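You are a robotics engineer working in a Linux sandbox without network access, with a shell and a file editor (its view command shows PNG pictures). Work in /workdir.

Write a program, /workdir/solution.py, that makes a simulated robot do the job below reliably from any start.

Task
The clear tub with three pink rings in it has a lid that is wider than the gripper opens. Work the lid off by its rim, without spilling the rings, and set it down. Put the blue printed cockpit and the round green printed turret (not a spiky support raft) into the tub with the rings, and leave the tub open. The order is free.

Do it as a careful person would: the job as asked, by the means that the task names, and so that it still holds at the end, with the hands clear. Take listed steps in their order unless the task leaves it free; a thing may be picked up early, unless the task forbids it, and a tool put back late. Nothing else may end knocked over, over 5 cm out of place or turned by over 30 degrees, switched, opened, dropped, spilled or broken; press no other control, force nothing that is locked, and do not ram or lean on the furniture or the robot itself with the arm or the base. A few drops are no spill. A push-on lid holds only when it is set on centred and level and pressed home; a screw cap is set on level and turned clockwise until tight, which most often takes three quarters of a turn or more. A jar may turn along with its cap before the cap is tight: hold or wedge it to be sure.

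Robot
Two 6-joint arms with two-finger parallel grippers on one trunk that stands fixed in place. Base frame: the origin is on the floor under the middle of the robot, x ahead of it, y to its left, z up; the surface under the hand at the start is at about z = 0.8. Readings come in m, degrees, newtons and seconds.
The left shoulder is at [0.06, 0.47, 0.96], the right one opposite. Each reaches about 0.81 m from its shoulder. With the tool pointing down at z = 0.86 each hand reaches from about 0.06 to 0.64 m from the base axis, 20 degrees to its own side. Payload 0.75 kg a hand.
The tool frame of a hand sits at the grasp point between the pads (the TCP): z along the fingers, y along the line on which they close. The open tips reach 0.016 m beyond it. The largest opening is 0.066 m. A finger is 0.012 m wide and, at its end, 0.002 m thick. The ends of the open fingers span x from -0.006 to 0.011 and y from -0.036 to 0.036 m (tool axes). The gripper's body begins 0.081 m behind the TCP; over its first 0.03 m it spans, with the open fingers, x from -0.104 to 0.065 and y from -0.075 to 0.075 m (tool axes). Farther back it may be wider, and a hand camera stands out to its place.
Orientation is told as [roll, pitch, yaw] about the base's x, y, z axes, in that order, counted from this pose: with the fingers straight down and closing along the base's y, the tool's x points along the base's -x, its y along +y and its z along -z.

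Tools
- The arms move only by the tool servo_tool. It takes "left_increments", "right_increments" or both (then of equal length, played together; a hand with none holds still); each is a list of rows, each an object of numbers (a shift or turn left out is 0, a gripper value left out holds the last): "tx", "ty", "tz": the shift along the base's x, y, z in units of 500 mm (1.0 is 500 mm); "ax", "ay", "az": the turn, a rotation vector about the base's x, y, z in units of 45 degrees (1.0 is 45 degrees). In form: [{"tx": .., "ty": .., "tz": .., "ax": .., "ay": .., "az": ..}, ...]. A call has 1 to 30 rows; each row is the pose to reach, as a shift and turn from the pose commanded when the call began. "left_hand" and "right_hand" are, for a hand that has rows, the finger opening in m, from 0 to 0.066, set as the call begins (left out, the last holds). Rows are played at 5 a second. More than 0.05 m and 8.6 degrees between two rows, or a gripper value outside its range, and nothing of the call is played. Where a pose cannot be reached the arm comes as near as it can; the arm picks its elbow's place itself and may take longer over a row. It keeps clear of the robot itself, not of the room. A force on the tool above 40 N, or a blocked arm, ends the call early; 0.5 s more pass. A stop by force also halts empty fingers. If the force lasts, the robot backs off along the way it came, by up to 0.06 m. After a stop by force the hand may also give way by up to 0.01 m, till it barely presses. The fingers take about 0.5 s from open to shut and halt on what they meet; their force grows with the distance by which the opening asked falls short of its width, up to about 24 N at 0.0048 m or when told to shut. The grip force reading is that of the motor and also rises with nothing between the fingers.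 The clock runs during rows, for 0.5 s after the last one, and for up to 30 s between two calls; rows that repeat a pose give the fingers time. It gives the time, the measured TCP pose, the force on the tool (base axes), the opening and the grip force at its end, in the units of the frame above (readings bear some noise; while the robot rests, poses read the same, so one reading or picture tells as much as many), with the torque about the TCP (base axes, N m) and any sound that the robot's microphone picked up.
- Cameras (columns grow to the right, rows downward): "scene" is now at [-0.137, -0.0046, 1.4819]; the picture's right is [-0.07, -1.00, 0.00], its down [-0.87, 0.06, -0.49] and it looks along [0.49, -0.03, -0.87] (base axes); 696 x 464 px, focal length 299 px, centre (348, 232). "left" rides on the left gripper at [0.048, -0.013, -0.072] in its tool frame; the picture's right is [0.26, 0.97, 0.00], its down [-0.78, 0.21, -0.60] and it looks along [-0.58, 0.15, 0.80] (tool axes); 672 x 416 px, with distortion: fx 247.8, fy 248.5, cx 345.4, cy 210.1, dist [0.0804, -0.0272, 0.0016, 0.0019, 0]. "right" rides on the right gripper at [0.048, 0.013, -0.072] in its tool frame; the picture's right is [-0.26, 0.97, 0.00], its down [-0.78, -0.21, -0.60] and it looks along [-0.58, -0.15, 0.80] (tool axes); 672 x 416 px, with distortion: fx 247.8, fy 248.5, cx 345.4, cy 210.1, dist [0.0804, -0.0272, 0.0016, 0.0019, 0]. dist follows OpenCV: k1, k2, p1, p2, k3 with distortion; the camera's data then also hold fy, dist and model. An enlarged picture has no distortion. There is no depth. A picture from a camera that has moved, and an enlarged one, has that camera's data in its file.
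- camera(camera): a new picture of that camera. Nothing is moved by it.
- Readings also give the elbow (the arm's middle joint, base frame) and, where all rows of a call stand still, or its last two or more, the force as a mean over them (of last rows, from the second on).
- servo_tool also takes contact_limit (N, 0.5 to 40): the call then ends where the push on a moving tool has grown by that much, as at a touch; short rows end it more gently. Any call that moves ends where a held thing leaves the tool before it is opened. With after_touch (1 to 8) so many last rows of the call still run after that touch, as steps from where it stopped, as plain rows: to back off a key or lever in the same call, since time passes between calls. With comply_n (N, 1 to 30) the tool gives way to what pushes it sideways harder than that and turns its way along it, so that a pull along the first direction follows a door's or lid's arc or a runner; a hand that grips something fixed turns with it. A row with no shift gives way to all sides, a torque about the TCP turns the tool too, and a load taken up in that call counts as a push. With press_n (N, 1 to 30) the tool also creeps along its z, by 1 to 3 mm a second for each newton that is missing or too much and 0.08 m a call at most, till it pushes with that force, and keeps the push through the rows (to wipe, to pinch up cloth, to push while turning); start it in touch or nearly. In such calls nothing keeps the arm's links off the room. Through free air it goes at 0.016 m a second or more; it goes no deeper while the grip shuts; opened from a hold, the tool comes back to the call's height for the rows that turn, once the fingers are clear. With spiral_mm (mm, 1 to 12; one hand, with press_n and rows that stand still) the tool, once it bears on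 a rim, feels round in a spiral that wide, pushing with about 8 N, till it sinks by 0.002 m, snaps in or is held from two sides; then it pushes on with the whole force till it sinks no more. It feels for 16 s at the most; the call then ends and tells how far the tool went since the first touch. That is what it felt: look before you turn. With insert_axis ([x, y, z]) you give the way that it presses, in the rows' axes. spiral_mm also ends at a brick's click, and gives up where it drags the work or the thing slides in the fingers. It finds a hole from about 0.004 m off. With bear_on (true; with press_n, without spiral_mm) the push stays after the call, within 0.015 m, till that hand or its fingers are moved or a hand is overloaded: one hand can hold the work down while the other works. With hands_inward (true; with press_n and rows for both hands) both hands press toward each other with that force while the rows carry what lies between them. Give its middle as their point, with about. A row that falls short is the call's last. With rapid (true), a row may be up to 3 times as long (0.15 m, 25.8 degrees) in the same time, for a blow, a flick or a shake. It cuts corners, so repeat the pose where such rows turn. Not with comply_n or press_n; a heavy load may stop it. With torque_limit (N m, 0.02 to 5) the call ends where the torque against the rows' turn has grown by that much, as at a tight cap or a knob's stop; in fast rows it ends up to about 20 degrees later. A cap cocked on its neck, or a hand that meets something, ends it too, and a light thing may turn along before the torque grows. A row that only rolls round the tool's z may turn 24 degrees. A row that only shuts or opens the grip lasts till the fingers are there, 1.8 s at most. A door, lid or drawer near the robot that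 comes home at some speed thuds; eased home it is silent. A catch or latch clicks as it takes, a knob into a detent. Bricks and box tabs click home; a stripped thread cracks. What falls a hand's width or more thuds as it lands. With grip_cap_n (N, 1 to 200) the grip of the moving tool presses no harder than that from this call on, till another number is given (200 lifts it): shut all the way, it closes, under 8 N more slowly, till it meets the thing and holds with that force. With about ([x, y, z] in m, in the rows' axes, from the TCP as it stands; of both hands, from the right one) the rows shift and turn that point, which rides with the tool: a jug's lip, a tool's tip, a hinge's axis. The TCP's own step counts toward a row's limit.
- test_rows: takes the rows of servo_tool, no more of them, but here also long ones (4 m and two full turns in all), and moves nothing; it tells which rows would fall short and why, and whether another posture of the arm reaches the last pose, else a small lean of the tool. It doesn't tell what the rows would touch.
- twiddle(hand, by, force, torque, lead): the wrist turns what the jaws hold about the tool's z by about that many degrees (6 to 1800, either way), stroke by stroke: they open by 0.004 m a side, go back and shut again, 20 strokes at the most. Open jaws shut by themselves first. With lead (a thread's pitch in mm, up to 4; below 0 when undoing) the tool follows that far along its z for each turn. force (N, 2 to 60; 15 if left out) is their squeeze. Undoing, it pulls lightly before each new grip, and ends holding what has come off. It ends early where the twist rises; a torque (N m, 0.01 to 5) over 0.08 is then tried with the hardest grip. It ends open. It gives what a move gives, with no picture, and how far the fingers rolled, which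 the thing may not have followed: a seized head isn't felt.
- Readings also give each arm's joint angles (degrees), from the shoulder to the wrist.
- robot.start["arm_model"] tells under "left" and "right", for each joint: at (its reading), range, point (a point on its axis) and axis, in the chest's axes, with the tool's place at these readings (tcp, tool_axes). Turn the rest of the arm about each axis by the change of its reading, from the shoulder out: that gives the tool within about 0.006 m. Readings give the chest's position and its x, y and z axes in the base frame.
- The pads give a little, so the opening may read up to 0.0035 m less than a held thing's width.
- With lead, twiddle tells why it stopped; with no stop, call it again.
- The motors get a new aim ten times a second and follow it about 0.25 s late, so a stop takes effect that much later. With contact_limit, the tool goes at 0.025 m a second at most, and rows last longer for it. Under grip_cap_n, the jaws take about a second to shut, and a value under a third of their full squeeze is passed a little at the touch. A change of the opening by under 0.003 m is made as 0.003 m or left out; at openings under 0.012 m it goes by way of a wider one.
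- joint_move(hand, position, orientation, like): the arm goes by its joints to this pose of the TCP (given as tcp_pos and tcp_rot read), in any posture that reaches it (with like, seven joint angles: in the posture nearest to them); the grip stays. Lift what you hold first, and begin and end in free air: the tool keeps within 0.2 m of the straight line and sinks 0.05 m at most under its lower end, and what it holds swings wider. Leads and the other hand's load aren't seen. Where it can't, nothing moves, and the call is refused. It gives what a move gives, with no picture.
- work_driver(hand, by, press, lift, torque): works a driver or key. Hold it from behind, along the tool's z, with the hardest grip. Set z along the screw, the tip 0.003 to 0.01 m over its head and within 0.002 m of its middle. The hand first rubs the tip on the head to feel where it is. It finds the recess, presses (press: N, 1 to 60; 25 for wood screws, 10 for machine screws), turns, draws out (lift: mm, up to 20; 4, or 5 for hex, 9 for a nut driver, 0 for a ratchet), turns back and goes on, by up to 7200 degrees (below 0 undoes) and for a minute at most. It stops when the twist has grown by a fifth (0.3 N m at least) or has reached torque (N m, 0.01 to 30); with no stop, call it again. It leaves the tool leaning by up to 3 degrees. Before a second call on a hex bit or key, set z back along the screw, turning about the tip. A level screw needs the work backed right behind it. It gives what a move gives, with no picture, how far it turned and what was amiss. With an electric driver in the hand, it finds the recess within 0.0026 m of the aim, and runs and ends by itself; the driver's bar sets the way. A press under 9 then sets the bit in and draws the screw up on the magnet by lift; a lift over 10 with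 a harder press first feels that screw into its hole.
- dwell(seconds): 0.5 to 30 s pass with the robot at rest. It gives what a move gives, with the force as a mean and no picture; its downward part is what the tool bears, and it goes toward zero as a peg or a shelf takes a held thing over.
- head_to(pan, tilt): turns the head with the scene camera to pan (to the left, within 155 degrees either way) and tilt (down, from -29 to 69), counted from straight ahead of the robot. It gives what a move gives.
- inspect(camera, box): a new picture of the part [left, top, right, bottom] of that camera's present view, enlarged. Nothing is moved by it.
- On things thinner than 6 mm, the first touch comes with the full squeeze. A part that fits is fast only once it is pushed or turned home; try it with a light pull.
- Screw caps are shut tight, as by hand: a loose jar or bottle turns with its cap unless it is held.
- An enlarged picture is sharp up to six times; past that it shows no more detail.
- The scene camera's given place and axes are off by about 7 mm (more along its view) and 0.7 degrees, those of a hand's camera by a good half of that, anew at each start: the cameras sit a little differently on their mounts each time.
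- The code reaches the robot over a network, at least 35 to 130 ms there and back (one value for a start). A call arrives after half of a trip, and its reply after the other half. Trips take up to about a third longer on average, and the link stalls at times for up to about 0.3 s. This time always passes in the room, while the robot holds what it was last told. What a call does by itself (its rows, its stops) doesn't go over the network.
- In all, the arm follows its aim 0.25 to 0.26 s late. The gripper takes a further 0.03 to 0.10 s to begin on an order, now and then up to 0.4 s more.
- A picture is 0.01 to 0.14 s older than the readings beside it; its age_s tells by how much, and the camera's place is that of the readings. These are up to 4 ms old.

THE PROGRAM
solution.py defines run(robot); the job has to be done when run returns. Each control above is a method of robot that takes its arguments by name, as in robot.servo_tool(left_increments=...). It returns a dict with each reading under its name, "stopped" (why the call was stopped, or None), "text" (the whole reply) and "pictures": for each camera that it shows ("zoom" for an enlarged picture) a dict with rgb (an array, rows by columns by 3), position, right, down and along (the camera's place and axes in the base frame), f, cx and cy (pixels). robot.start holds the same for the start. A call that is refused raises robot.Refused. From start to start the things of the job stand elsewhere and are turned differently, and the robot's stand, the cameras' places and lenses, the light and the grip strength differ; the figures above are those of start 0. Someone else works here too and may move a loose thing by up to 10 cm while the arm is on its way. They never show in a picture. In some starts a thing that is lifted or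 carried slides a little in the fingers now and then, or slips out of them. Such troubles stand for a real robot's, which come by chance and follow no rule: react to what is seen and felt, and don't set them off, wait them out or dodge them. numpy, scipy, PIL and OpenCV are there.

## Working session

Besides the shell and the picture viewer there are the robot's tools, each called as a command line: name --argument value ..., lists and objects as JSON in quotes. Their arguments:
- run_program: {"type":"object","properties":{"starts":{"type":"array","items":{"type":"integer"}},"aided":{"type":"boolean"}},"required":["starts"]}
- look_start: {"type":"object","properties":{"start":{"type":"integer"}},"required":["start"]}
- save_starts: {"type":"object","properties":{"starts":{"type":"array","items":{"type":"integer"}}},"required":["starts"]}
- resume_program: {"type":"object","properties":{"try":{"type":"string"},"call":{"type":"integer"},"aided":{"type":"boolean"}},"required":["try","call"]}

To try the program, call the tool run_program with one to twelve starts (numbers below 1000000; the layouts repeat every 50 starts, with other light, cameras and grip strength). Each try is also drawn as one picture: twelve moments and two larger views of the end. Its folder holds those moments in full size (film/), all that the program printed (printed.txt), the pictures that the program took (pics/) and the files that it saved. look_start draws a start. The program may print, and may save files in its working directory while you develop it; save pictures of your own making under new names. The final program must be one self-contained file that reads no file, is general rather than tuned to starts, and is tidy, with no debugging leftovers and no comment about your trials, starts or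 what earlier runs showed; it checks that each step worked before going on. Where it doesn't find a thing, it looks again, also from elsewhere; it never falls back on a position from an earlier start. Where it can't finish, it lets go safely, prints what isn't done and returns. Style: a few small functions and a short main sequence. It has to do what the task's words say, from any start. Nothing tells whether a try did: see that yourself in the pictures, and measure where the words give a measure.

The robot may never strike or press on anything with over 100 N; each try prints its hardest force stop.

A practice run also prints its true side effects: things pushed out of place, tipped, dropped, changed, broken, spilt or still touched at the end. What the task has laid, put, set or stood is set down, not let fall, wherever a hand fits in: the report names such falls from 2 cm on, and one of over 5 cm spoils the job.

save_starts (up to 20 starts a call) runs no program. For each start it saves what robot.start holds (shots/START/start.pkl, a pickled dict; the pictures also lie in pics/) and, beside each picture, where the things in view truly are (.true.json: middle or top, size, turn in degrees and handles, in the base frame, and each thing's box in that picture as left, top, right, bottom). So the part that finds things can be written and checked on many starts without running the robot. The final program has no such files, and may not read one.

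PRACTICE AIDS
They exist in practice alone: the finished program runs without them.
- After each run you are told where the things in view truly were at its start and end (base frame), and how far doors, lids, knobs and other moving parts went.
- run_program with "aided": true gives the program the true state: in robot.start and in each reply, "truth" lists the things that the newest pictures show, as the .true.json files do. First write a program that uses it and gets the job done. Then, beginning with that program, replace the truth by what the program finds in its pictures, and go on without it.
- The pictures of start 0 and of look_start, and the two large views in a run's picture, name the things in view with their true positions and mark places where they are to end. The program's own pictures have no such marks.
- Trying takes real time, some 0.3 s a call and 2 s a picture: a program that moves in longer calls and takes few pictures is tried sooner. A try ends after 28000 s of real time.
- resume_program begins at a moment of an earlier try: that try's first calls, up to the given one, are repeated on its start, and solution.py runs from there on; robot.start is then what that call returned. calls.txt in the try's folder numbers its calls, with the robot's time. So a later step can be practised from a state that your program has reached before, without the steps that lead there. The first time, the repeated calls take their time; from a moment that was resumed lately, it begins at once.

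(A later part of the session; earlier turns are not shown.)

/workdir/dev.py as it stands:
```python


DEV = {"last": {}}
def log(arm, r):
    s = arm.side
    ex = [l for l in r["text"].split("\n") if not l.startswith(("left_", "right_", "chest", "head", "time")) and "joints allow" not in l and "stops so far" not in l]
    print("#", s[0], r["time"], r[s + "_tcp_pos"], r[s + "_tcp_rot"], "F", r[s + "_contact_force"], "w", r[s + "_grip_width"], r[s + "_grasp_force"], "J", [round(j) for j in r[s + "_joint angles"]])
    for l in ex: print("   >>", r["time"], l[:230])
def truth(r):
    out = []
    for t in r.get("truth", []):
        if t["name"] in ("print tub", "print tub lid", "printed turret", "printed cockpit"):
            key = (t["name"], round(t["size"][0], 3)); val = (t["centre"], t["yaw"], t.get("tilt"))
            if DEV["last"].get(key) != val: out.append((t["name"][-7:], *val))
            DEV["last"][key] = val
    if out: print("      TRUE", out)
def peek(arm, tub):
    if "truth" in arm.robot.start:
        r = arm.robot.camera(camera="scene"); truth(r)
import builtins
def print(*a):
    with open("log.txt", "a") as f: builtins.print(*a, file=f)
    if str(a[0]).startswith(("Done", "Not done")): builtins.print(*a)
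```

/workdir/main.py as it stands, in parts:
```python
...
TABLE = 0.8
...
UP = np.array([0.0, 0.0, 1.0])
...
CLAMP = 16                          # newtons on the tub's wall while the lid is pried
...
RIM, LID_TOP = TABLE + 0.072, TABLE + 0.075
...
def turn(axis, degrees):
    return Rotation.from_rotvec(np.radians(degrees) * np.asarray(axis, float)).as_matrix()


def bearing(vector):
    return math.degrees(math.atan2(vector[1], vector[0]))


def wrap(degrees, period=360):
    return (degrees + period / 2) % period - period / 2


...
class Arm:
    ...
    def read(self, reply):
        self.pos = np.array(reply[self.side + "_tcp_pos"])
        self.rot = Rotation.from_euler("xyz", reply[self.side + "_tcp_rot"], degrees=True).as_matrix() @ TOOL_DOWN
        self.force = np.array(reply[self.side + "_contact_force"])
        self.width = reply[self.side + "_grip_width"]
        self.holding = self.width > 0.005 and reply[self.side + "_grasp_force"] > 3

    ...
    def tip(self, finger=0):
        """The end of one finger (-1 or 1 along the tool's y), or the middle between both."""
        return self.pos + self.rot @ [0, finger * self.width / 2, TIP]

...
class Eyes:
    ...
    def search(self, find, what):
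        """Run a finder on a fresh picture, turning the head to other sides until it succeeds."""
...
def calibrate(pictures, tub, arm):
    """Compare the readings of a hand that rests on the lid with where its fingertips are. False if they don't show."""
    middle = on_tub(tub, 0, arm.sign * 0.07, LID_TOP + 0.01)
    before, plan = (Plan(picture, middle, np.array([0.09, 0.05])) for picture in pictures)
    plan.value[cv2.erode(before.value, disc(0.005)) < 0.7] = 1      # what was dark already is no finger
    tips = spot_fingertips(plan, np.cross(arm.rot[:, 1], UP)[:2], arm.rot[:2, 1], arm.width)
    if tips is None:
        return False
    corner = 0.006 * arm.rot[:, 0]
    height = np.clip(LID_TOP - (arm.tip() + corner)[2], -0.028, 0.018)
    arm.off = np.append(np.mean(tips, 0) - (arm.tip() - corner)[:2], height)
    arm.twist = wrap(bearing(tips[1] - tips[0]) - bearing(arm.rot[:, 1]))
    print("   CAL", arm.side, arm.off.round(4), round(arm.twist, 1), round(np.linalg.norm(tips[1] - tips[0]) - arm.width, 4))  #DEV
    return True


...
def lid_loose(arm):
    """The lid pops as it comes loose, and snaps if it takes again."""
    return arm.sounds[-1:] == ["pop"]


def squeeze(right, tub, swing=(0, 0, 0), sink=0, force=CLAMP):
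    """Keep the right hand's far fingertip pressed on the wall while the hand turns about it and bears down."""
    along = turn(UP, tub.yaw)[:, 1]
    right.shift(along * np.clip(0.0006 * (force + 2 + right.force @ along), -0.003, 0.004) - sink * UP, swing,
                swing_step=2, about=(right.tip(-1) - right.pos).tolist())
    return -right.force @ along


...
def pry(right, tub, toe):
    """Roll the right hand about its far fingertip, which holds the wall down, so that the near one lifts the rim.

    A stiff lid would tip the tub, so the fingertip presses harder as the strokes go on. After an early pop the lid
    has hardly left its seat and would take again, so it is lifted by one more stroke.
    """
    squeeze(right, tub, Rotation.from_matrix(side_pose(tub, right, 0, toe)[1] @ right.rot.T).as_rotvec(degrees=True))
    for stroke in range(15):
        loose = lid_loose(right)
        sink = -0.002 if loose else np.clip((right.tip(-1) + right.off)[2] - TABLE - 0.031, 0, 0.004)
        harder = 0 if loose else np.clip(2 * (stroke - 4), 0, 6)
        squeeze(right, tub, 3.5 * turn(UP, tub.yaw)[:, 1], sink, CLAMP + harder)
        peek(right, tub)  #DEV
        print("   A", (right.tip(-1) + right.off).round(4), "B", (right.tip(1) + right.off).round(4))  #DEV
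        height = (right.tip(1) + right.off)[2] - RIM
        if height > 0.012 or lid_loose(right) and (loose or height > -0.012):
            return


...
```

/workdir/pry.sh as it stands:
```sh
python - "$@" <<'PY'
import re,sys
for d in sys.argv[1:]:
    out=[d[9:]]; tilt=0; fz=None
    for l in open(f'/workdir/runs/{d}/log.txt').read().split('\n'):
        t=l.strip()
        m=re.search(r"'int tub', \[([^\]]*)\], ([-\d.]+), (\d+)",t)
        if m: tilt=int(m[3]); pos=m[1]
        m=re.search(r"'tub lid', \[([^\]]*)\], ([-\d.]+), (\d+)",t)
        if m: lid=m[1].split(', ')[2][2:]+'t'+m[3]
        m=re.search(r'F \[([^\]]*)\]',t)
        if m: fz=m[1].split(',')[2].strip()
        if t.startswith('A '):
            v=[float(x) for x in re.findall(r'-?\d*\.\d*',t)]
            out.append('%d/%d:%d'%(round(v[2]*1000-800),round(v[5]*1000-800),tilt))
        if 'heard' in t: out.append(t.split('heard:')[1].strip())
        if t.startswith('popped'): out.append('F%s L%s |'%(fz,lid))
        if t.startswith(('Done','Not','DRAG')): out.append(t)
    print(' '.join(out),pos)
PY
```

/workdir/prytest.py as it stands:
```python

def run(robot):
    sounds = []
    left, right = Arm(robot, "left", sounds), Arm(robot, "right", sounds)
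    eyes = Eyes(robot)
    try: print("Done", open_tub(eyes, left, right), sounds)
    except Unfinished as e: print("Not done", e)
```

```bash
cd /workdir && grep -n -E 'TRUE|>>|popped|CAL|now|tub Tub' runs/056_start257958/log.txt | cut -c1-190 | awk 'NR<=60'
```

```text
5:      TRUE [('int tub', [0.38, -0.2, 0.836], -90.0, 0), ('cockpit', [0.352, 0.168, 0.812], -38.0, 0), (' turret', [0.562, 0.015, 0.814], -23.0, 0), ('tub lid', [0.38, -0.2, 0.87], -90.0, 0
6:   tub Tub(pos=array([ 0.366, -0.186,  0.874]), yaw=np.float64(0.0), score=np.float32(0.39248177), covered=True) Tub(pos=array([ 0.364, -0.184,  0.874]), yaw=np.float64(0.0), score=np.floa
12:   now Tub(pos=array([ 0.366, -0.186,  0.874]), yaw=np.float64(-0.5), score=np.float32(0.3888129), covered=True)
19:   now Tub(pos=array([ 0.366, -0.186,  0.874]), yaw=np.float64(-0.5), score=np.float32(0.33860853), covered=True)
21:   CAL left [-0.0109  0.0237 -0.0041] -1.9 0.0012
23:   CAL right [-0.0455  0.0178 -0.02  ] 7.2 0.0011
30:   now Tub(pos=array([ 0.366, -0.186,  0.874]), yaw=np.float64(0.0), score=np.float32(0.41571411), covered=True)
50:      TRUE [('int tub', [0.384, -0.209, 0.836], -89.0, 0), ('tub lid', [0.384, -0.209, 0.87], -89.0, 0)]
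53:      TRUE [('int tub', [0.386, -0.208, 0.837], -89.0, 0), ('tub lid', [0.386, -0.208, 0.87], -89.0, 0)]
56:      TRUE [('int tub', [0.387, -0.207, 0.836], -89.0, 0), ('tub lid', [0.387, -0.207, 0.87], -89.0, 0)]
59:      TRUE [('int tub', [0.388, -0.207, 0.836], -89.0, 0), ('tub lid', [0.388, -0.207, 0.87], -89.0, 0)]
62:      TRUE [('int tub', [0.388, -0.206, 0.836], -89.0, 0), ('tub lid', [0.388, -0.206, 0.87], -89.0, 0)]
65:   >> 71.0 heard: pop
66:      TRUE [('tub lid', [0.388, -0.205, 0.87], -89.0, 0)]
69:      TRUE [('tub lid', [0.389, -0.203, 0.87], -89.0, 0)]
71:   popped True toe 4.5 A [ 0.3828 -0.2887  0.8271] B [ 0.3204 -0.2856  0.8481]
73:   >> 73.1 heard: snap
87:      TRUE [('int tub', [0.387, -0.208, 0.836], -89.0, 0), ('tub lid', [0.388, -0.205, 0.869], -89.0, 0)]
90:      TRUE [('int tub', [0.389, -0.207, 0.837], -89.0, 1), ('tub lid', [0.39, -0.204, 0.87], -89.0, 1)]
93:      TRUE [('int tub', [0.389, -0.207, 0.836], -89.0, 0), ('tub lid', [0.391, -0.204, 0.869], -89.0, 0)]
96:      TRUE [('int tub', [0.39, -0.206, 0.836], -89.0, 0), ('tub lid', [0.391, -0.203, 0.869], -89.0, 0)]
99:      TRUE [('tub lid', [0.392, -0.203, 0.869], -89.0, 0)]
104:   >> 96.3 heard: pop
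105:      TRUE [('tub lid', [0.392, -0.202, 0.87], -89.0, 0)]
108:      TRUE [('int tub', [0.39, -0.205, 0.837], -89.0, 1), ('tub lid', [0.393, -0.201, 0.871], -89.0, 1)]
110:   popped True toe 4.5 A [ 0.3858 -0.2871  0.8273] B [ 0.3248 -0.2846  0.8521]
112:   >> 98.4 heard: snap
125:      TRUE [('int tub', [0.39, -0.207, 0.836], -89.0, 0), ('tub lid', [0.392, -0.203, 0.869], -88.0, 0)]
128:      TRUE [('int tub', [0.392, -0.206, 0.836], -88.0, 0), ('tub lid', [0.394, -0.202, 0.869], -88.0, 0)]
131:      TRUE [('int tub', [0.393, -0.205, 0.836], -88.0, 0), ('tub lid', [0.396, -0.201, 0.869], -88.0, 0)]
134:      TRUE [('int tub', [0.394, -0.205, 0.836], -88.0, 0)]
141:      TRUE [('tub lid', [0.396, -0.2, 0.869], -88.0, 0)]
144:      TRUE [('int tub', [0.394, -0.204, 0.836], -89.0, 0), ('tub lid', [0.396, -0.2, 0.87], -89.0, 0)]
147:      TRUE [('int tub', [0.395, -0.203, 0.837], -89.0, 1), ('tub lid', [0.397, -0.199, 0.871], -89.0, 1)]
150:      TRUE [('int tub', [0.396, -0.202, 0.839], -89.0, 2), ('tub lid', [0.398, -0.197, 0.872], -89.0, 2)]
153:   >> 125.5 heard: pop
154:      TRUE [('int tub', [0.397, -0.201, 0.84], -89.0, 3), ('tub lid', [0.4, -0.196, 0.873], -89.0, 3)]
157:   >> 126.5 heard: snap
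158:      TRUE [('int tub', [0.401, -0.199, 0.844], -90.0, 4), ('tub lid', [0.406, -0.194, 0.877], -90.0, 4)]
161:      TRUE [('int tub', [0.404, -0.198, 0.846], -90.0, 5), ('tub lid', [0.409, -0.192, 0.879], -90.0, 5)]
164:      TRUE [('int tub', [0.408, -0.196, 0.847], -90.0, 6), ('tub lid', [0.412, -0.189, 0.88], -90.0, 6)]
167:      TRUE [('int tub', [0.411, -0.195, 0.848], -90.0, 6), ('tub lid', [0.416, -0.187, 0.881], -90.0, 6)]
170:      TRUE [('int tub', [0.414, -0.193, 0.849], -90.0, 7), ('tub lid', [0.419, -0.186, 0.882], -90.0, 7)]
172:   popped False toe 4.5 A [ 0.3927 -0.2716  0.8274] B [ 0.3501 -0.2706  0.8776]
184:      TRUE [('int tub', [0.41, -0.205, 0.836], -89.0, 0), ('tub lid', [0.412, -0.201, 0.869], -89.0, 0)]
187:      TRUE [('int tub', [0.412, -0.204, 0.837], -89.0, 0), ('tub lid', [0.415, -0.2, 0.87], -88.0, 0)]
190:      TRUE [('int tub', [0.414, -0.203, 0.836], -88.0, 0), ('tub lid', [0.416, -0.199, 0.869], -88.0, 0)]
193:      TRUE [('int tub', [0.415, -0.203, 0.836], -88.0, 0), ('tub lid', [0.417, -0.198, 0.869], -88.0, 0)]
198:      TRUE [('int tub', [0.415, -0.202, 0.836], -88.0, 0)]
201:      TRUE [('int tub', [0.415, -0.202, 0.836], -89.0, 0)]
204:      TRUE [('int tub', [0.416, -0.202, 0.836], -89.0, 0), ('tub lid', [0.418, -0.197, 0.87], -89.0, 0)]
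207:      TRUE [('int tub', [0.417, -0.2, 0.838], -89.0, 2), ('tub lid', [0.42, -0.195, 0.872], -89.0, 2)]
210:      TRUE [('int tub', [0.419, -0.198, 0.84], -89.0, 2), ('tub lid', [0.421, -0.193, 0.873], -89.0, 2)]
213:      TRUE [('int tub', [0.42, -0.196, 0.841], -90.0, 3), ('tub lid', [0.424, -0.191, 0.874], -90.0, 3)]
216:      TRUE [('int tub', [0.424, -0.194, 0.843], -90.0, 4), ('tub lid', [0.427, -0.188, 0.876], -89.0, 4)]
219:      TRUE [('int tub', [0.426, -0.193, 0.844], -90.0, 5), ('tub lid', [0.43, -0.186, 0.877], -89.0, 5)]
222:      TRUE [('int tub', [0.428, -0.192, 0.846], -89.0, 6), ('tub lid', [0.431, -0.185, 0.879], -89.0, 6)]
225:      TRUE [('int tub', [0.432, -0.191, 0.848], -89.0, 7), ('tub lid', [0.436, -0.183, 0.88], -89.0, 7)]
228:      TRUE [('int tub', [0.434, -0.19, 0.848], -89.0, 7), ('tub lid', [0.438, -0.182, 0.881], -89.0, 7)]
230:   popped False toe 4.5 A [ 0.397  -0.2688  0.8264] B [ 0.3543 -0.2676  0.8766]
```

```bash
cd /workdir && python - <<'E'
s=open('main.py').read()
def rep(a,b):
    global s
    assert s.count(a)==1,(a,s.count(a))
    s=s.replace(a,b)
rep("""    A stiff lid would tip the tub, so the fingertip presses harder as the strokes go on. After an early pop the lid
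    has hardly left its seat and would take again, so it is lifted by one more stroke.
""","""    A stiff lid would tip the tub, so the fingertip presses harder as the strokes go on. A lid that has only just left
    its seat would take again, so it is lifted a little farther after the pop.
""")
rep("""    for stroke in range(15):
        loose = lid_loose(right)
        sink = -0.002 if loose else np.clip((right.tip(-1) + right.off)[2] - TABLE - 0.031, 0, 0.004)
        harder = 0 if loose else np.clip(2 * (stroke - 4), 0, 6)
        squeeze(right, tub, 3.5 * turn(UP, tub.yaw)[:, 1], sink, CLAMP + harder)
        peek(right, tub)  #DEV
        print("   A", (right.tip(-1) + right.off).round(4), "B", (right.tip(1) + right.off).round(4))  #DEV
        height = (right.tip(1) + right.off)[2] - RIM
        if height > 0.012 or lid_loose(right) and (loose or height > -0.012):
            return
""","""    roll, enough = 3.5 * turn(UP, tub.yaw)[:, 1], RIM - 0.02
    for stroke in range(16):
        far, near = ((right.tip(finger) + right.off)[2] for finger in (-1, 1))
        if near > (enough if lid_loose(right) else RIM + 0.012):
            return
        if lid_loose(right):
            squeeze(right, tub, roll, -0.002)
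        else:
            enough = min(near + 0.012, RIM - 0.012)
            squeeze(right, tub, roll, np.clip(far - TABLE - 0.031, 0, 0.004), CLAMP + np.clip(2 * stroke - 8, 0, 6))
        peek(right, tub)  #DEV
        print("   A", (right.tip(-1) + right.off).round(4), "B", (right.tip(1) + right.off).round(4))  #DEV
""")
open('main.py','w').write(s)
E
sed -n '/^def pry(/,/^def back_off/p' main.py; cat main.py dev.py prytest.py > solution.py
```

```text
def pry(right, tub, toe):
    """Roll the right hand about its far fingertip, which holds the wall down, so that the near one lifts the rim.

    A stiff lid would tip the tub, so the fingertip presses harder as the strokes go on. A lid that has only just left
    its seat would take again, so it is lifted a little farther after the pop.
    """
    squeeze(right, tub, Rotation.from_matrix(side_pose(tub, right, 0, toe)[1] @ right.rot.T).as_rotvec(degrees=True))
    roll, enough = 3.5 * turn(UP, tub.yaw)[:, 1], RIM - 0.02
    for stroke in range(16):
        far, near = ((right.tip(finger) + right.off)[2] for finger in (-1, 1))
        if near > (enough if lid_loose(right) else RIM + 0.012):
            return
        if lid_loose(right):
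            squeeze(right, tub, roll, -0.002)
        else:
            enough = min(near + 0.012, RIM - 0.012)
            squeeze(right, tub, roll, np.clip(far - TABLE - 0.031, 0, 0.004), CLAMP + np.clip(2 * stroke - 8, 0, 6))
        peek(right, tub)  #DEV
        print("   A", (right.tip(-1) + right.off).round(4), "B", (right.tip(1) + right.off).round(4))  #DEV


def back_off(arm, tub):
```

run_program --starts '[257958,22457,58,108,5003,283]' --aided true

```text
start 257958: the program ran to its end; ended at 177 s after 188 calls; force stops 0; side effects: none; picture: runs/057_start257958/film.png
truly, at the start (base frame, m): print tub middle [0.38, -0.2, 0.836], turned -90.0 degrees; printed cockpit middle [0.352, 0.168, 0.812], turned -38.0 degrees; printed turret middle [0.562, 0.015, 0.814], turned -23.0 degrees; print tub lid middle [0.38, -0.2, 0.87], turned -90.0 degrees; printed collar middle [0.343, -0.253, 0.825], turned -91.0 degrees; printed collar middle [0.343, -0.201, 0.825], turned -91.0 degrees; printed collar middle [0.344, -0.149, 0.825], turned -91.0 degrees; support raft middle [0.535, -0.425, 0.812], turned -50.0 degrees; printed hull middle [0.6, -0.33, 0.815], turned -90.0 degrees; plastic scraper middle [0.598, -0.16, 0.803], turned -15.0 degrees; support raft middle [0.535, 0.105, 0.81], turned -110.0 degrees; turret print middle [0.64, 0.032, 0.921], turned -90.0 degrees; cockpit print middle [0.64, -0.03, 0.918], turned -90.0 degrees; beaker middle [0.64, -0.5, 0.845], turned -90.0 degrees; loaded build plate middle [0.64, 0.0, 0.856], turned -90.0 degrees; masking tape middle [0.54, -0.575, 0.809], turned -90.0 degrees
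truly, at the end (base frame, m): print tub middle [0.405, -0.188, 0.836], turned -91.0 degrees; printed cockpit middle [0.352, 0.168, 0.812], turned -38.0 degrees; printed turret middle [0.562, 0.015, 0.814], turned -23.0 degrees; print tub lid middle [0.414, -0.428, 0.805], turned -91.0 degrees; printed collar middle [0.367, -0.241, 0.825], turned -92.0 degrees; support raft middle [0.535, -0.425, 0.812], turned -50.0 degrees; printed collar middle [0.368, -0.188, 0.825], turned -91.0 degrees; masking tape middle [0.54, -0.575, 0.809], turned -90.0 degrees; printed collar middle [0.57, 0.56, 0.813], turned -50.0 degrees; printed collar middle [0.368, -0.135, 0.825], turned -91.0 degrees; sponge middle [0.56, -0.66, 0.816]; beaker middle [0.64, -0.5, 0.845], turned -90.0 degrees; printed hull middle [0.6, -0.33, 0.815], turned -90.0 degrees
truly, parts that move: kitchen scale tare button slides from 0 (shut) to 2 (open) mm: -0 at the start, -0 to -0 on the way, -0 at the end; stirrer knob turns from 0 (shut) to 180 (open) degrees: 0 at the start, 0 to 0 on the way, 0 at the end
Done True ['pop']

start 22457: the program ran to its end; ended at 142 s after 137 calls; force stops 0; side effects: none; picture: runs/057_start22457/film.png
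truly, at the start (base frame, m): print tub middle [0.38, -0.2, 0.836], turned -90.0 degrees; printed cockpit middle [0.274, 0.133, 0.812], turned 63.0 degrees; printed turret middle [0.471, 0.124, 0.814], turned 72.0 degrees; print tub lid middle [0.38, -0.2, 0.87], turned -90.0 degrees; printed collar middle [0.343, -0.253, 0.825], turned -91.0 degrees; printed collar middle [0.343, -0.201, 0.825], turned -91.0 degrees; printed collar middle [0.344, -0.149, 0.825], turned -91.0 degrees; support raft middle [0.535, -0.425, 0.812], turned -50.0 degrees; printed hull middle [0.6, -0.33, 0.815], turned -90.0 degrees; support raft middle [0.535, 0.105, 0.81], turned -110.0 degrees; plastic scraper middle [0.598, -0.16, 0.803], turned -15.0 degrees; turret print middle [0.64, 0.032, 0.921], turned -90.0 degrees; cockpit print middle [0.64, -0.03, 0.918], turned -90.0 degrees; loaded build plate middle [0.64, 0.0, 0.856], turned -90.0 degrees; sanding block middle [0.704, -0.22, 0.815], turned -90.0 degrees; beaker middle [0.64, -0.5, 0.845], turned -90.0 degrees
truly, at the end (base frame, m): print tub middle [0.383, -0.197, 0.836], turned -89.0 degrees; printed cockpit middle [0.274, 0.133, 0.812], turned 63.0 degrees; printed turret middle [0.471, 0.124, 0.814], turned 72.0 degrees; print tub lid middle [0.388, -0.441, 0.805], turned -89.0 degrees; printed collar middle [0.346, -0.251, 0.825], turned -90.0 degrees; printed collar middle [0.347, -0.199, 0.825], turned -90.0 degrees; support raft middle [0.535, -0.425, 0.812], turned -50.0 degrees; masking tape middle [0.54, -0.575, 0.809], turned -90.0 degrees; printed collar middle [0.347, -0.147, 0.825], turned -90.0 degrees; printed collar middle [0.57, 0.56, 0.813], turned -50.0 degrees; printed hull middle [0.6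, -0.33, 0.815], turned -90.0 degrees; beaker middle [0.64, -0.5, 0.845], turned -90.0 degrees; sponge middle [0.56, -0.66, 0.816]
truly, parts that move: kitchen scale tare button slides from 0 (shut) to 2 (open) mm: -0 at the start, -0 to -0 on the way, -0 at the end; stirrer knob turns from 0 (shut) to 180 (open) degrees: 0 at the start, 0 to 0 on the way, 0 at the end
Done True ['pop']

start 58: the program ran to its end; ended at 144 s after 141 calls; force stops 0; side effects: none; picture: runs/057_start58/film.png
truly, at the start (base frame, m): print tub middle [0.38, -0.2, 0.836], turned -90.0 degrees; printed cockpit middle [0.352, 0.168, 0.812], turned -38.0 degrees; printed turret middle [0.562, 0.015, 0.814], turned -23.0 degrees; print tub lid middle [0.38, -0.2, 0.87], turned -90.0 degrees; printed collar middle [0.343, -0.253, 0.825], turned -91.0 degrees; printed collar middle [0.343, -0.201, 0.825], turned -91.0 degrees; support raft middle [0.535, -0.425, 0.812], turned -50.0 degrees; printed hull middle [0.6, -0.33, 0.815], turned -90.0 degrees; printed collar middle [0.344, -0.149, 0.825], turned -91.0 degrees; plastic scraper middle [0.598, -0.16, 0.803], turned -15.0 degrees; support raft middle [0.535, 0.105, 0.81], turned -110.0 degrees; beaker middle [0.64, -0.5, 0.845], turned -90.0 degrees; masking tape middle [0.54, -0.575, 0.809], turned -90.0 degrees; turret print middle [0.64, 0.032, 0.921], turned -90.0 degrees; sanding block middle [0.704, -0.22, 0.815], turned -90.0 degrees; cockpit print middle [0.64, -0.03, 0.918], turned -90.0 degrees
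truly, at the end (base frame, m): print tub middle [0.383, -0.195, 0.836], turned -90.0 degrees; printed cockpit middle [0.352, 0.168, 0.812], turned -38.0 degrees; printed turret middle [0.562, 0.015, 0.814], turned -23.0 degrees; print tub lid middle [0.397, -0.437, 0.805], turned -90.0 degrees; printed collar middle [0.345, -0.247, 0.825], turned -91.0 degrees; support raft middle [0.535, -0.425, 0.812], turned -50.0 degrees; printed collar middle [0.346, -0.196, 0.825], turned -92.0 degrees; masking tape middle [0.54, -0.575, 0.809], turned -90.0 degrees; printed collar middle [0.348, -0.144, 0.825], turned -92.0 degrees; printed collar middle [0.57, 0.56, 0.813], turned -50.0 degrees; sponge middle [0.56, -0.66, 0.816]; beaker middle [0.64, -0.5, 0.845], turned -90.0 degrees; printed hull middle [0.6, -0.33, 0.815], turned -90.0 degrees
truly, parts that move: kitchen scale tare button slides from 0 (shut) to 2 (open) mm: -0 at the start, -0 to -0 on the way, -0 at the end; stirrer knob turns from 0 (shut) to 180 (open) degrees: 0 at the start, 0 to 0 on the way, 0 at the end
Done True ['pop']

start 108: the program ran to its end; ended at 147 s after 137 calls; force stops 0; side effects: none; picture: runs/057_start108/film.png
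truly, at the start (base frame, m): print tub middle [0.38, -0.2, 0.836], turned -90.0 degrees; printed cockpit middle [0.352, 0.168, 0.812], turned -38.0 degrees; printed turret middle [0.562, 0.015, 0.814], turned -23.0 degrees; print tub lid middle [0.38, -0.2, 0.87], turned -90.0 degrees; printed collar middle [0.343, -0.201, 0.825], turned -91.0 degrees; printed collar middle [0.343, -0.253, 0.825], turned -91.0 degrees; printed collar middle [0.344, -0.149, 0.825], turned -91.0 degrees; support raft middle [0.535, 0.105, 0.81], turned -110.0 degrees; turret print middle [0.64, 0.032, 0.921], turned -90.0 degrees; cockpit print middle [0.64, -0.03, 0.918], turned -90.0 degrees; loaded build plate middle [0.64, 0.0, 0.856], turned -90.0 degrees
truly, at the end (base frame, m): print tub middle [0.381, -0.196, 0.836], turned -90.0 degrees; printed cockpit middle [0.352, 0.168, 0.812], turned -38.0 degrees; printed turret middle [0.562, 0.015, 0.814], turned -23.0 degrees; print tub lid middle [0.397, -0.435, 0.805], turned -89.0 degrees; printed collar middle [0.343, -0.249, 0.825], turned -91.0 degrees; support raft middle [0.535, -0.425, 0.812], turned -50.0 degrees; printed collar middle [0.344, -0.197, 0.825], turned -91.0 degrees; masking tape middle [0.54, -0.575, 0.809], turned -90.0 degrees; printed collar middle [0.345, -0.145, 0.825], turned -91.0 degrees; printed collar middle [0.57, 0.56, 0.813], turned -50.0 degrees; printed hull middle [0.6, -0.33, 0.815], turned -90.0 degrees; beaker middle [0.64, -0.5, 0.845], turned -90.0 degrees; sponge middle [0.56, -0.66, 0.816]
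truly, parts that move: kitchen scale tare button slides from 0 (shut) to 2 (open) mm: -0 at the start, -0 to -0 on the way, -0 at the end; stirrer knob turns from 0 (shut) to 180 (open) degrees: 0 at the start, 0 to 0 on the way, 0 at the end
Done True ['pop']

start 5003: the program ran to its end; ended at 145 s after 139 calls; force stops 0; side effects: none; picture: runs/057_start5003/film.png
truly, at the start (base frame, m): print tub middle [0.33, -0.1, 0.836], turned -90.0 degrees; printed cockpit middle [0.245, 0.162, 0.812], turned -73.0 degrees; printed turret middle [0.466, 0.134, 0.814], turned 128.0 degrees; print tub lid middle [0.33, -0.1, 0.87], turned -90.0 degrees; printed collar middle [0.293, -0.153, 0.825], turned -91.0 degrees; printed collar middle [0.293, -0.101, 0.825], turned -91.0 degrees; printed collar middle [0.294, -0.049, 0.825], turned -91.0 degrees; support raft middle [0.485, 0.205, 0.81], turned -110.0 degrees; printed hull middle [0.55, -0.23, 0.815], turned -90.0 degrees; support raft middle [0.485, -0.325, 0.812], turned -50.0 degrees; cockpit print middle [0.59, 0.07, 0.918], turned -90.0 degrees; turret print middle [0.59, 0.132, 0.921], turned -90.0 degrees; plastic scraper middle [0.548, -0.059, 0.803], turned -15.0 degrees; loaded build plate middle [0.59, 0.1, 0.856], turned -90.0 degrees; sanding block middle [0.654, -0.12, 0.815], turned -90.0 degrees; beaker middle [0.59, -0.4, 0.845], turned -90.0 degrees
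truly, at the end (base frame, m): print tub middle [0.336, -0.099, 0.836], turned -89.0 degrees; printed cockpit middle [0.245, 0.162, 0.812], turned -73.0 degrees; printed turret middle [0.466, 0.134, 0.814], turned 128.0 degrees; print tub lid middle [0.342, -0.339, 0.805], turned -91.0 degrees; masking tape middle [0.49, -0.475, 0.809], turned -90.0 degrees; support raft middle [0.485, -0.325, 0.812], turned -50.0 degrees; sponge middle [0.51, -0.56, 0.816]; beaker middle [0.59, -0.4, 0.845], turned -90.0 degrees; printed collar middle [0.299, -0.153, 0.825], turned -91.0 degrees; steel parts tray middle [0.57, 0.35, 0.81], turned -88.0 degrees; support raft middle [0.485, 0.205, 0.81], turned -110.0 degrees; printed collar middle [0.52, 0.66, 0.813], turned -50.0 degrees; printed cockpit middle [0.57, 0.31, 0.814], turned -70.0 degrees; stirring bar middle [0.61, -0.53, 0.805], turned -70.0 degrees; printed collar middle [0.299, -0.1, 0.825], turned -90.0 degrees; printed hull middle [0.55, -0.23, 0.815], turned -90.0 degrees
truly, parts that move: kitchen scale tare button slides from 0 (shut) to 2 (open) mm: -0 at the start, -0 to -0 on the way, -0 at the end; stirrer knob turns from 0 (shut) to 180 (open) degrees: 0 at the start, 0 to 0 on the way, 0 at the end
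Done True ['pop']

start 283: the program ran to its end; ended at 147 s after 147 calls; force stops 0; side effects: none; picture: runs/057_start283/film.png
truly, at the start (base frame, m): print tub middle [0.43, -0.15, 0.836], turned -90.0 degrees; printed cockpit middle [0.391, 0.086, 0.812], turned -115.0 degrees; printed turret middle [0.496, 0.221, 0.814], turned 33.0 degrees; print tub lid middle [0.43, -0.15, 0.87], turned -90.0 degrees; printed collar middle [0.393, -0.203, 0.825], turned -91.0 degrees; printed collar middle [0.393, -0.151, 0.825], turned -91.0 degrees; printed collar middle [0.394, -0.099, 0.825], turned -91.0 degrees; support raft middle [0.585, 0.155, 0.81], turned -110.0 degrees; turret print middle [0.69, 0.082, 0.921], turned -90.0 degrees; cockpit print middle [0.69, 0.02, 0.918], turned -90.0 degrees
truly, at the end (base frame, m): print tub middle [0.429, -0.144, 0.836], turned -89.0 degrees; printed cockpit middle [0.391, 0.086, 0.812], turned -115.0 degrees; printed turret middle [0.496, 0.221, 0.814], turned 33.0 degrees; print tub lid middle [0.452, -0.395, 0.805], turned -87.0 degrees; printed collar middle [0.392, -0.197, 0.825], turned -90.0 degrees; printed collar middle [0.392, -0.144, 0.825], turned -90.0 degrees; support raft middle [0.585, -0.375, 0.812], turned -50.0 degrees; masking tape middle [0.59, -0.525, 0.809], turned -90.0 degrees; printed collar middle [0.392, -0.094, 0.825], turned -91.0 degrees
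truly, parts that move: kitchen scale tare button slides from 0 (shut) to 2 (open) mm: -0 at the start, -0 to -0 on the way, -0 at the end; stirrer knob turns from 0 (shut) to 180 (open) degrees: 0 at the start, 0 to 0 on the way, 0 at the end
Done True ['pop']
```

```bash
cd /workdir && ./pry.sh $(ls runs | grep ^057); grep -h '>>' runs/057_*/log.txt | grep -v heard | cut -c1-200; grep CAL runs/057_*/log.txt | grep right
```

```text
108 33/36:0 33/40:0 33/43:0 31/45:0 pop 28/47:0 28/50:0 29/54:0 31/60:2 F2.8 L875t4 | Done True ['pop'] 0.381, -0.196, 0.836
22457 37/39:1 35/40:0 33/42:0 pop 30/43:0 30/47:1 32/52:1 33/58:2 F3.5 L877t4 | Done True ['pop'] 0.383, -0.197, 0.836
257958 38/40:0 36/42:0 34/44:0 30/44:0 28/45:0 25/46:0 26/50:1 25/53:2 26/59:3 25/60:4 26/64:6 26/68:6 27/72:7 28/75:7 28/78:8 27/80:9 F7.8 L884t9 | 38/42:0 38/45:0 35/45:0 30/44:0 30/48:0 30/52:0 27/53:0 pop 26/55:0 27/59:0 29/65:1 F5.0 L875t3 | Done True ['pop'] 0.405, -0.188, 0.836
283 35/38:1 34/41:0 34/44:0 33/46:0 30/47:0 29/50:1 28/52:1 pop 27/55:1 27/59:1 27/63:2 F8.7 L876t1 | Done True ['pop'] 0.429, -0.144, 0.836
5003 35/38:0 33/40:0 32/42:0 31/46:0 28/46:0 pop 27/50:0 28/54:0 28/58:0 30/63:1 F5.6 L877t5 | Done True ['pop'] 0.336, -0.099, 0.836
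58 36/38:1 34/40:0 34/43:0 32/45:0 29/45:0 pop 28/48:0 27/52:0 28/56:1 30/62:2 F3.4 L876t4 | Done True ['pop'] 0.383, -0.195, 0.836
runs/057_start108/log.txt:   CAL right [-0.0234  0.0052 -0.0202] 7.6 0.0017
runs/057_start22457/log.txt:   CAL right [-0.0092 -0.0034 -0.0001] -2.2 -0.0057
runs/057_start257958/log.txt:   CAL right [-0.0457  0.018  -0.0199] 7.7 0.0018
runs/057_start283/log.txt:   CAL right [ 0.0158 -0.006   0.0031] -3.5 0.0014
runs/057_start5003/log.txt:   CAL right [-0.0022 -0.0067 -0.0102] 0.8 0.0011
runs/057_start58/log.txt:   CAL right [-0.0289 -0.0069 -0.02  ] 7.3 0.002
```

```bash
cd /workdir && python - <<'E'
import re,glob,os,numpy as np
rows={}
for d in sorted(glob.glob('runs/0[345]*')):
    n=int(d[5:8])
    if not os.path.exists(d+'/log.txt') or n<30: continue
    L=open(d+'/log.txt').read().split('\n')
    cal=None;B=[];pop=None
    for i,l in enumerate(L):
        m=re.search(r'CAL right \[([^\]]*)\] ([-\d.]+)',l)
        if m: cal=[float(x) for x in m[1].split()]+[float(m[2])]
        if 'heard: pop' in l and pop is None: pop=len(B)
        if l.strip().startswith('A '):
            v=[float(x) for x in re.findall(r'-?\d*\.\d*',l)]; B.append((v[2],v[5]))
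        if 'popped' in l: break
    if cal is None or not B: continue
    s=int(d.split('start')[1])
    b = None if pop is None or pop>=len(B) else round(B[pop][1]*1000-800)
    rows.setdefault(s%50,[]).append((cal[3],round(cal[2]*1000),b))
for k,v in sorted(rows.items(),key=lambda kv:np.mean([x[0] for x in kv[1]])):
    print(k,'twist %.1f z %.0f'%(np.mean([x[0] for x in v]),np.mean([x[1] for x in v])),[x[2] for x in v])
E
```

```text
4 twist -5.5 z 2 [53]
33 twist -4.2 z 3 [None, 77, 69, 69, 72, None, 64, 63, 69, 80, 80, 66, 63, 66, None, None, 70, None, 69, None, 71, 56, 58, 69, 57, 59, 55]
6 twist -4.2 z -2 [55]
36 twist -3.8 z -5 [None, 82, 60, 60, 58]
24 twist -3.6 z 3 [71, 58, 60]
20 twist -3.5 z -4 [59, 54]
10 twist -2.9 z -3 [69, None, None, 65, 63, 67, None, 69, None, None, None, None]
28 twist -1.8 z 0 [59]
7 twist -1.7 z 0 [51, 48, 44, 45, 44, 44, 56, 43]
25 twist -0.3 z -2 [60, 54]
19 twist -0.3 z -6 [64]
27 twist 0.3 z 3 [66, 66, 63, 53, 53]
26 twist 0.4 z -6 [58, 52]
31 twist 0.4 z 2 [57]
1 twist 0.5 z -2 [54]
3 twist 1.0 z -10 [52, 47, 47, 48, 48, 51, 48, 50, 46, 50]
9 twist 1.0 z -6 [59]
23 twist 1.1 z -11 [51, 56, 51, 49]
22 twist 1.2 z -5 [67, 58]
29 twist 1.3 z -2 [58]
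16 twist 1.8 z 0 [55, 55, 54]
0 twist 1.8 z -12 [54, 58]
37 twist 1.8 z -1 [62]
21 twist 3.2 z -17 [66, 52]
11 twist 3.4 z -3 [62, 53, 52]
18 twist 3.6 z -6 [56]
14 twist 4.1 z -12 [52]
39 twist 4.4 z -9 [58, 54]
8 twist 7.1 z -20 [None, 59, 60, 57, 55, 52, 52, 55, 46, 46, 45, 47, None, 48]
13 twist 8.6 z -20 [57, 58, 53, 56, 54]
```

```bash
cd /workdir && python - <<'E'
s=open('main.py').read()
def rep(a,b):
    global s
    assert s.count(a)==1,(a,s.count(a))
    s=s.replace(a,b)
rep("""    arm.twist = wrap(bearing(tips[1] - tips[0]) - bearing(arm.rot[:, 1]))
""","""    arm.twist = 0.7 * wrap(bearing(tips[1] - tips[0]) - bearing(arm.rot[:, 1]))     # part of it is roll, not yaw
""")
open('main.py','w').write(s)
E
cat main.py dev.py prytest.py > solution.py
```

```text
(no output)
```

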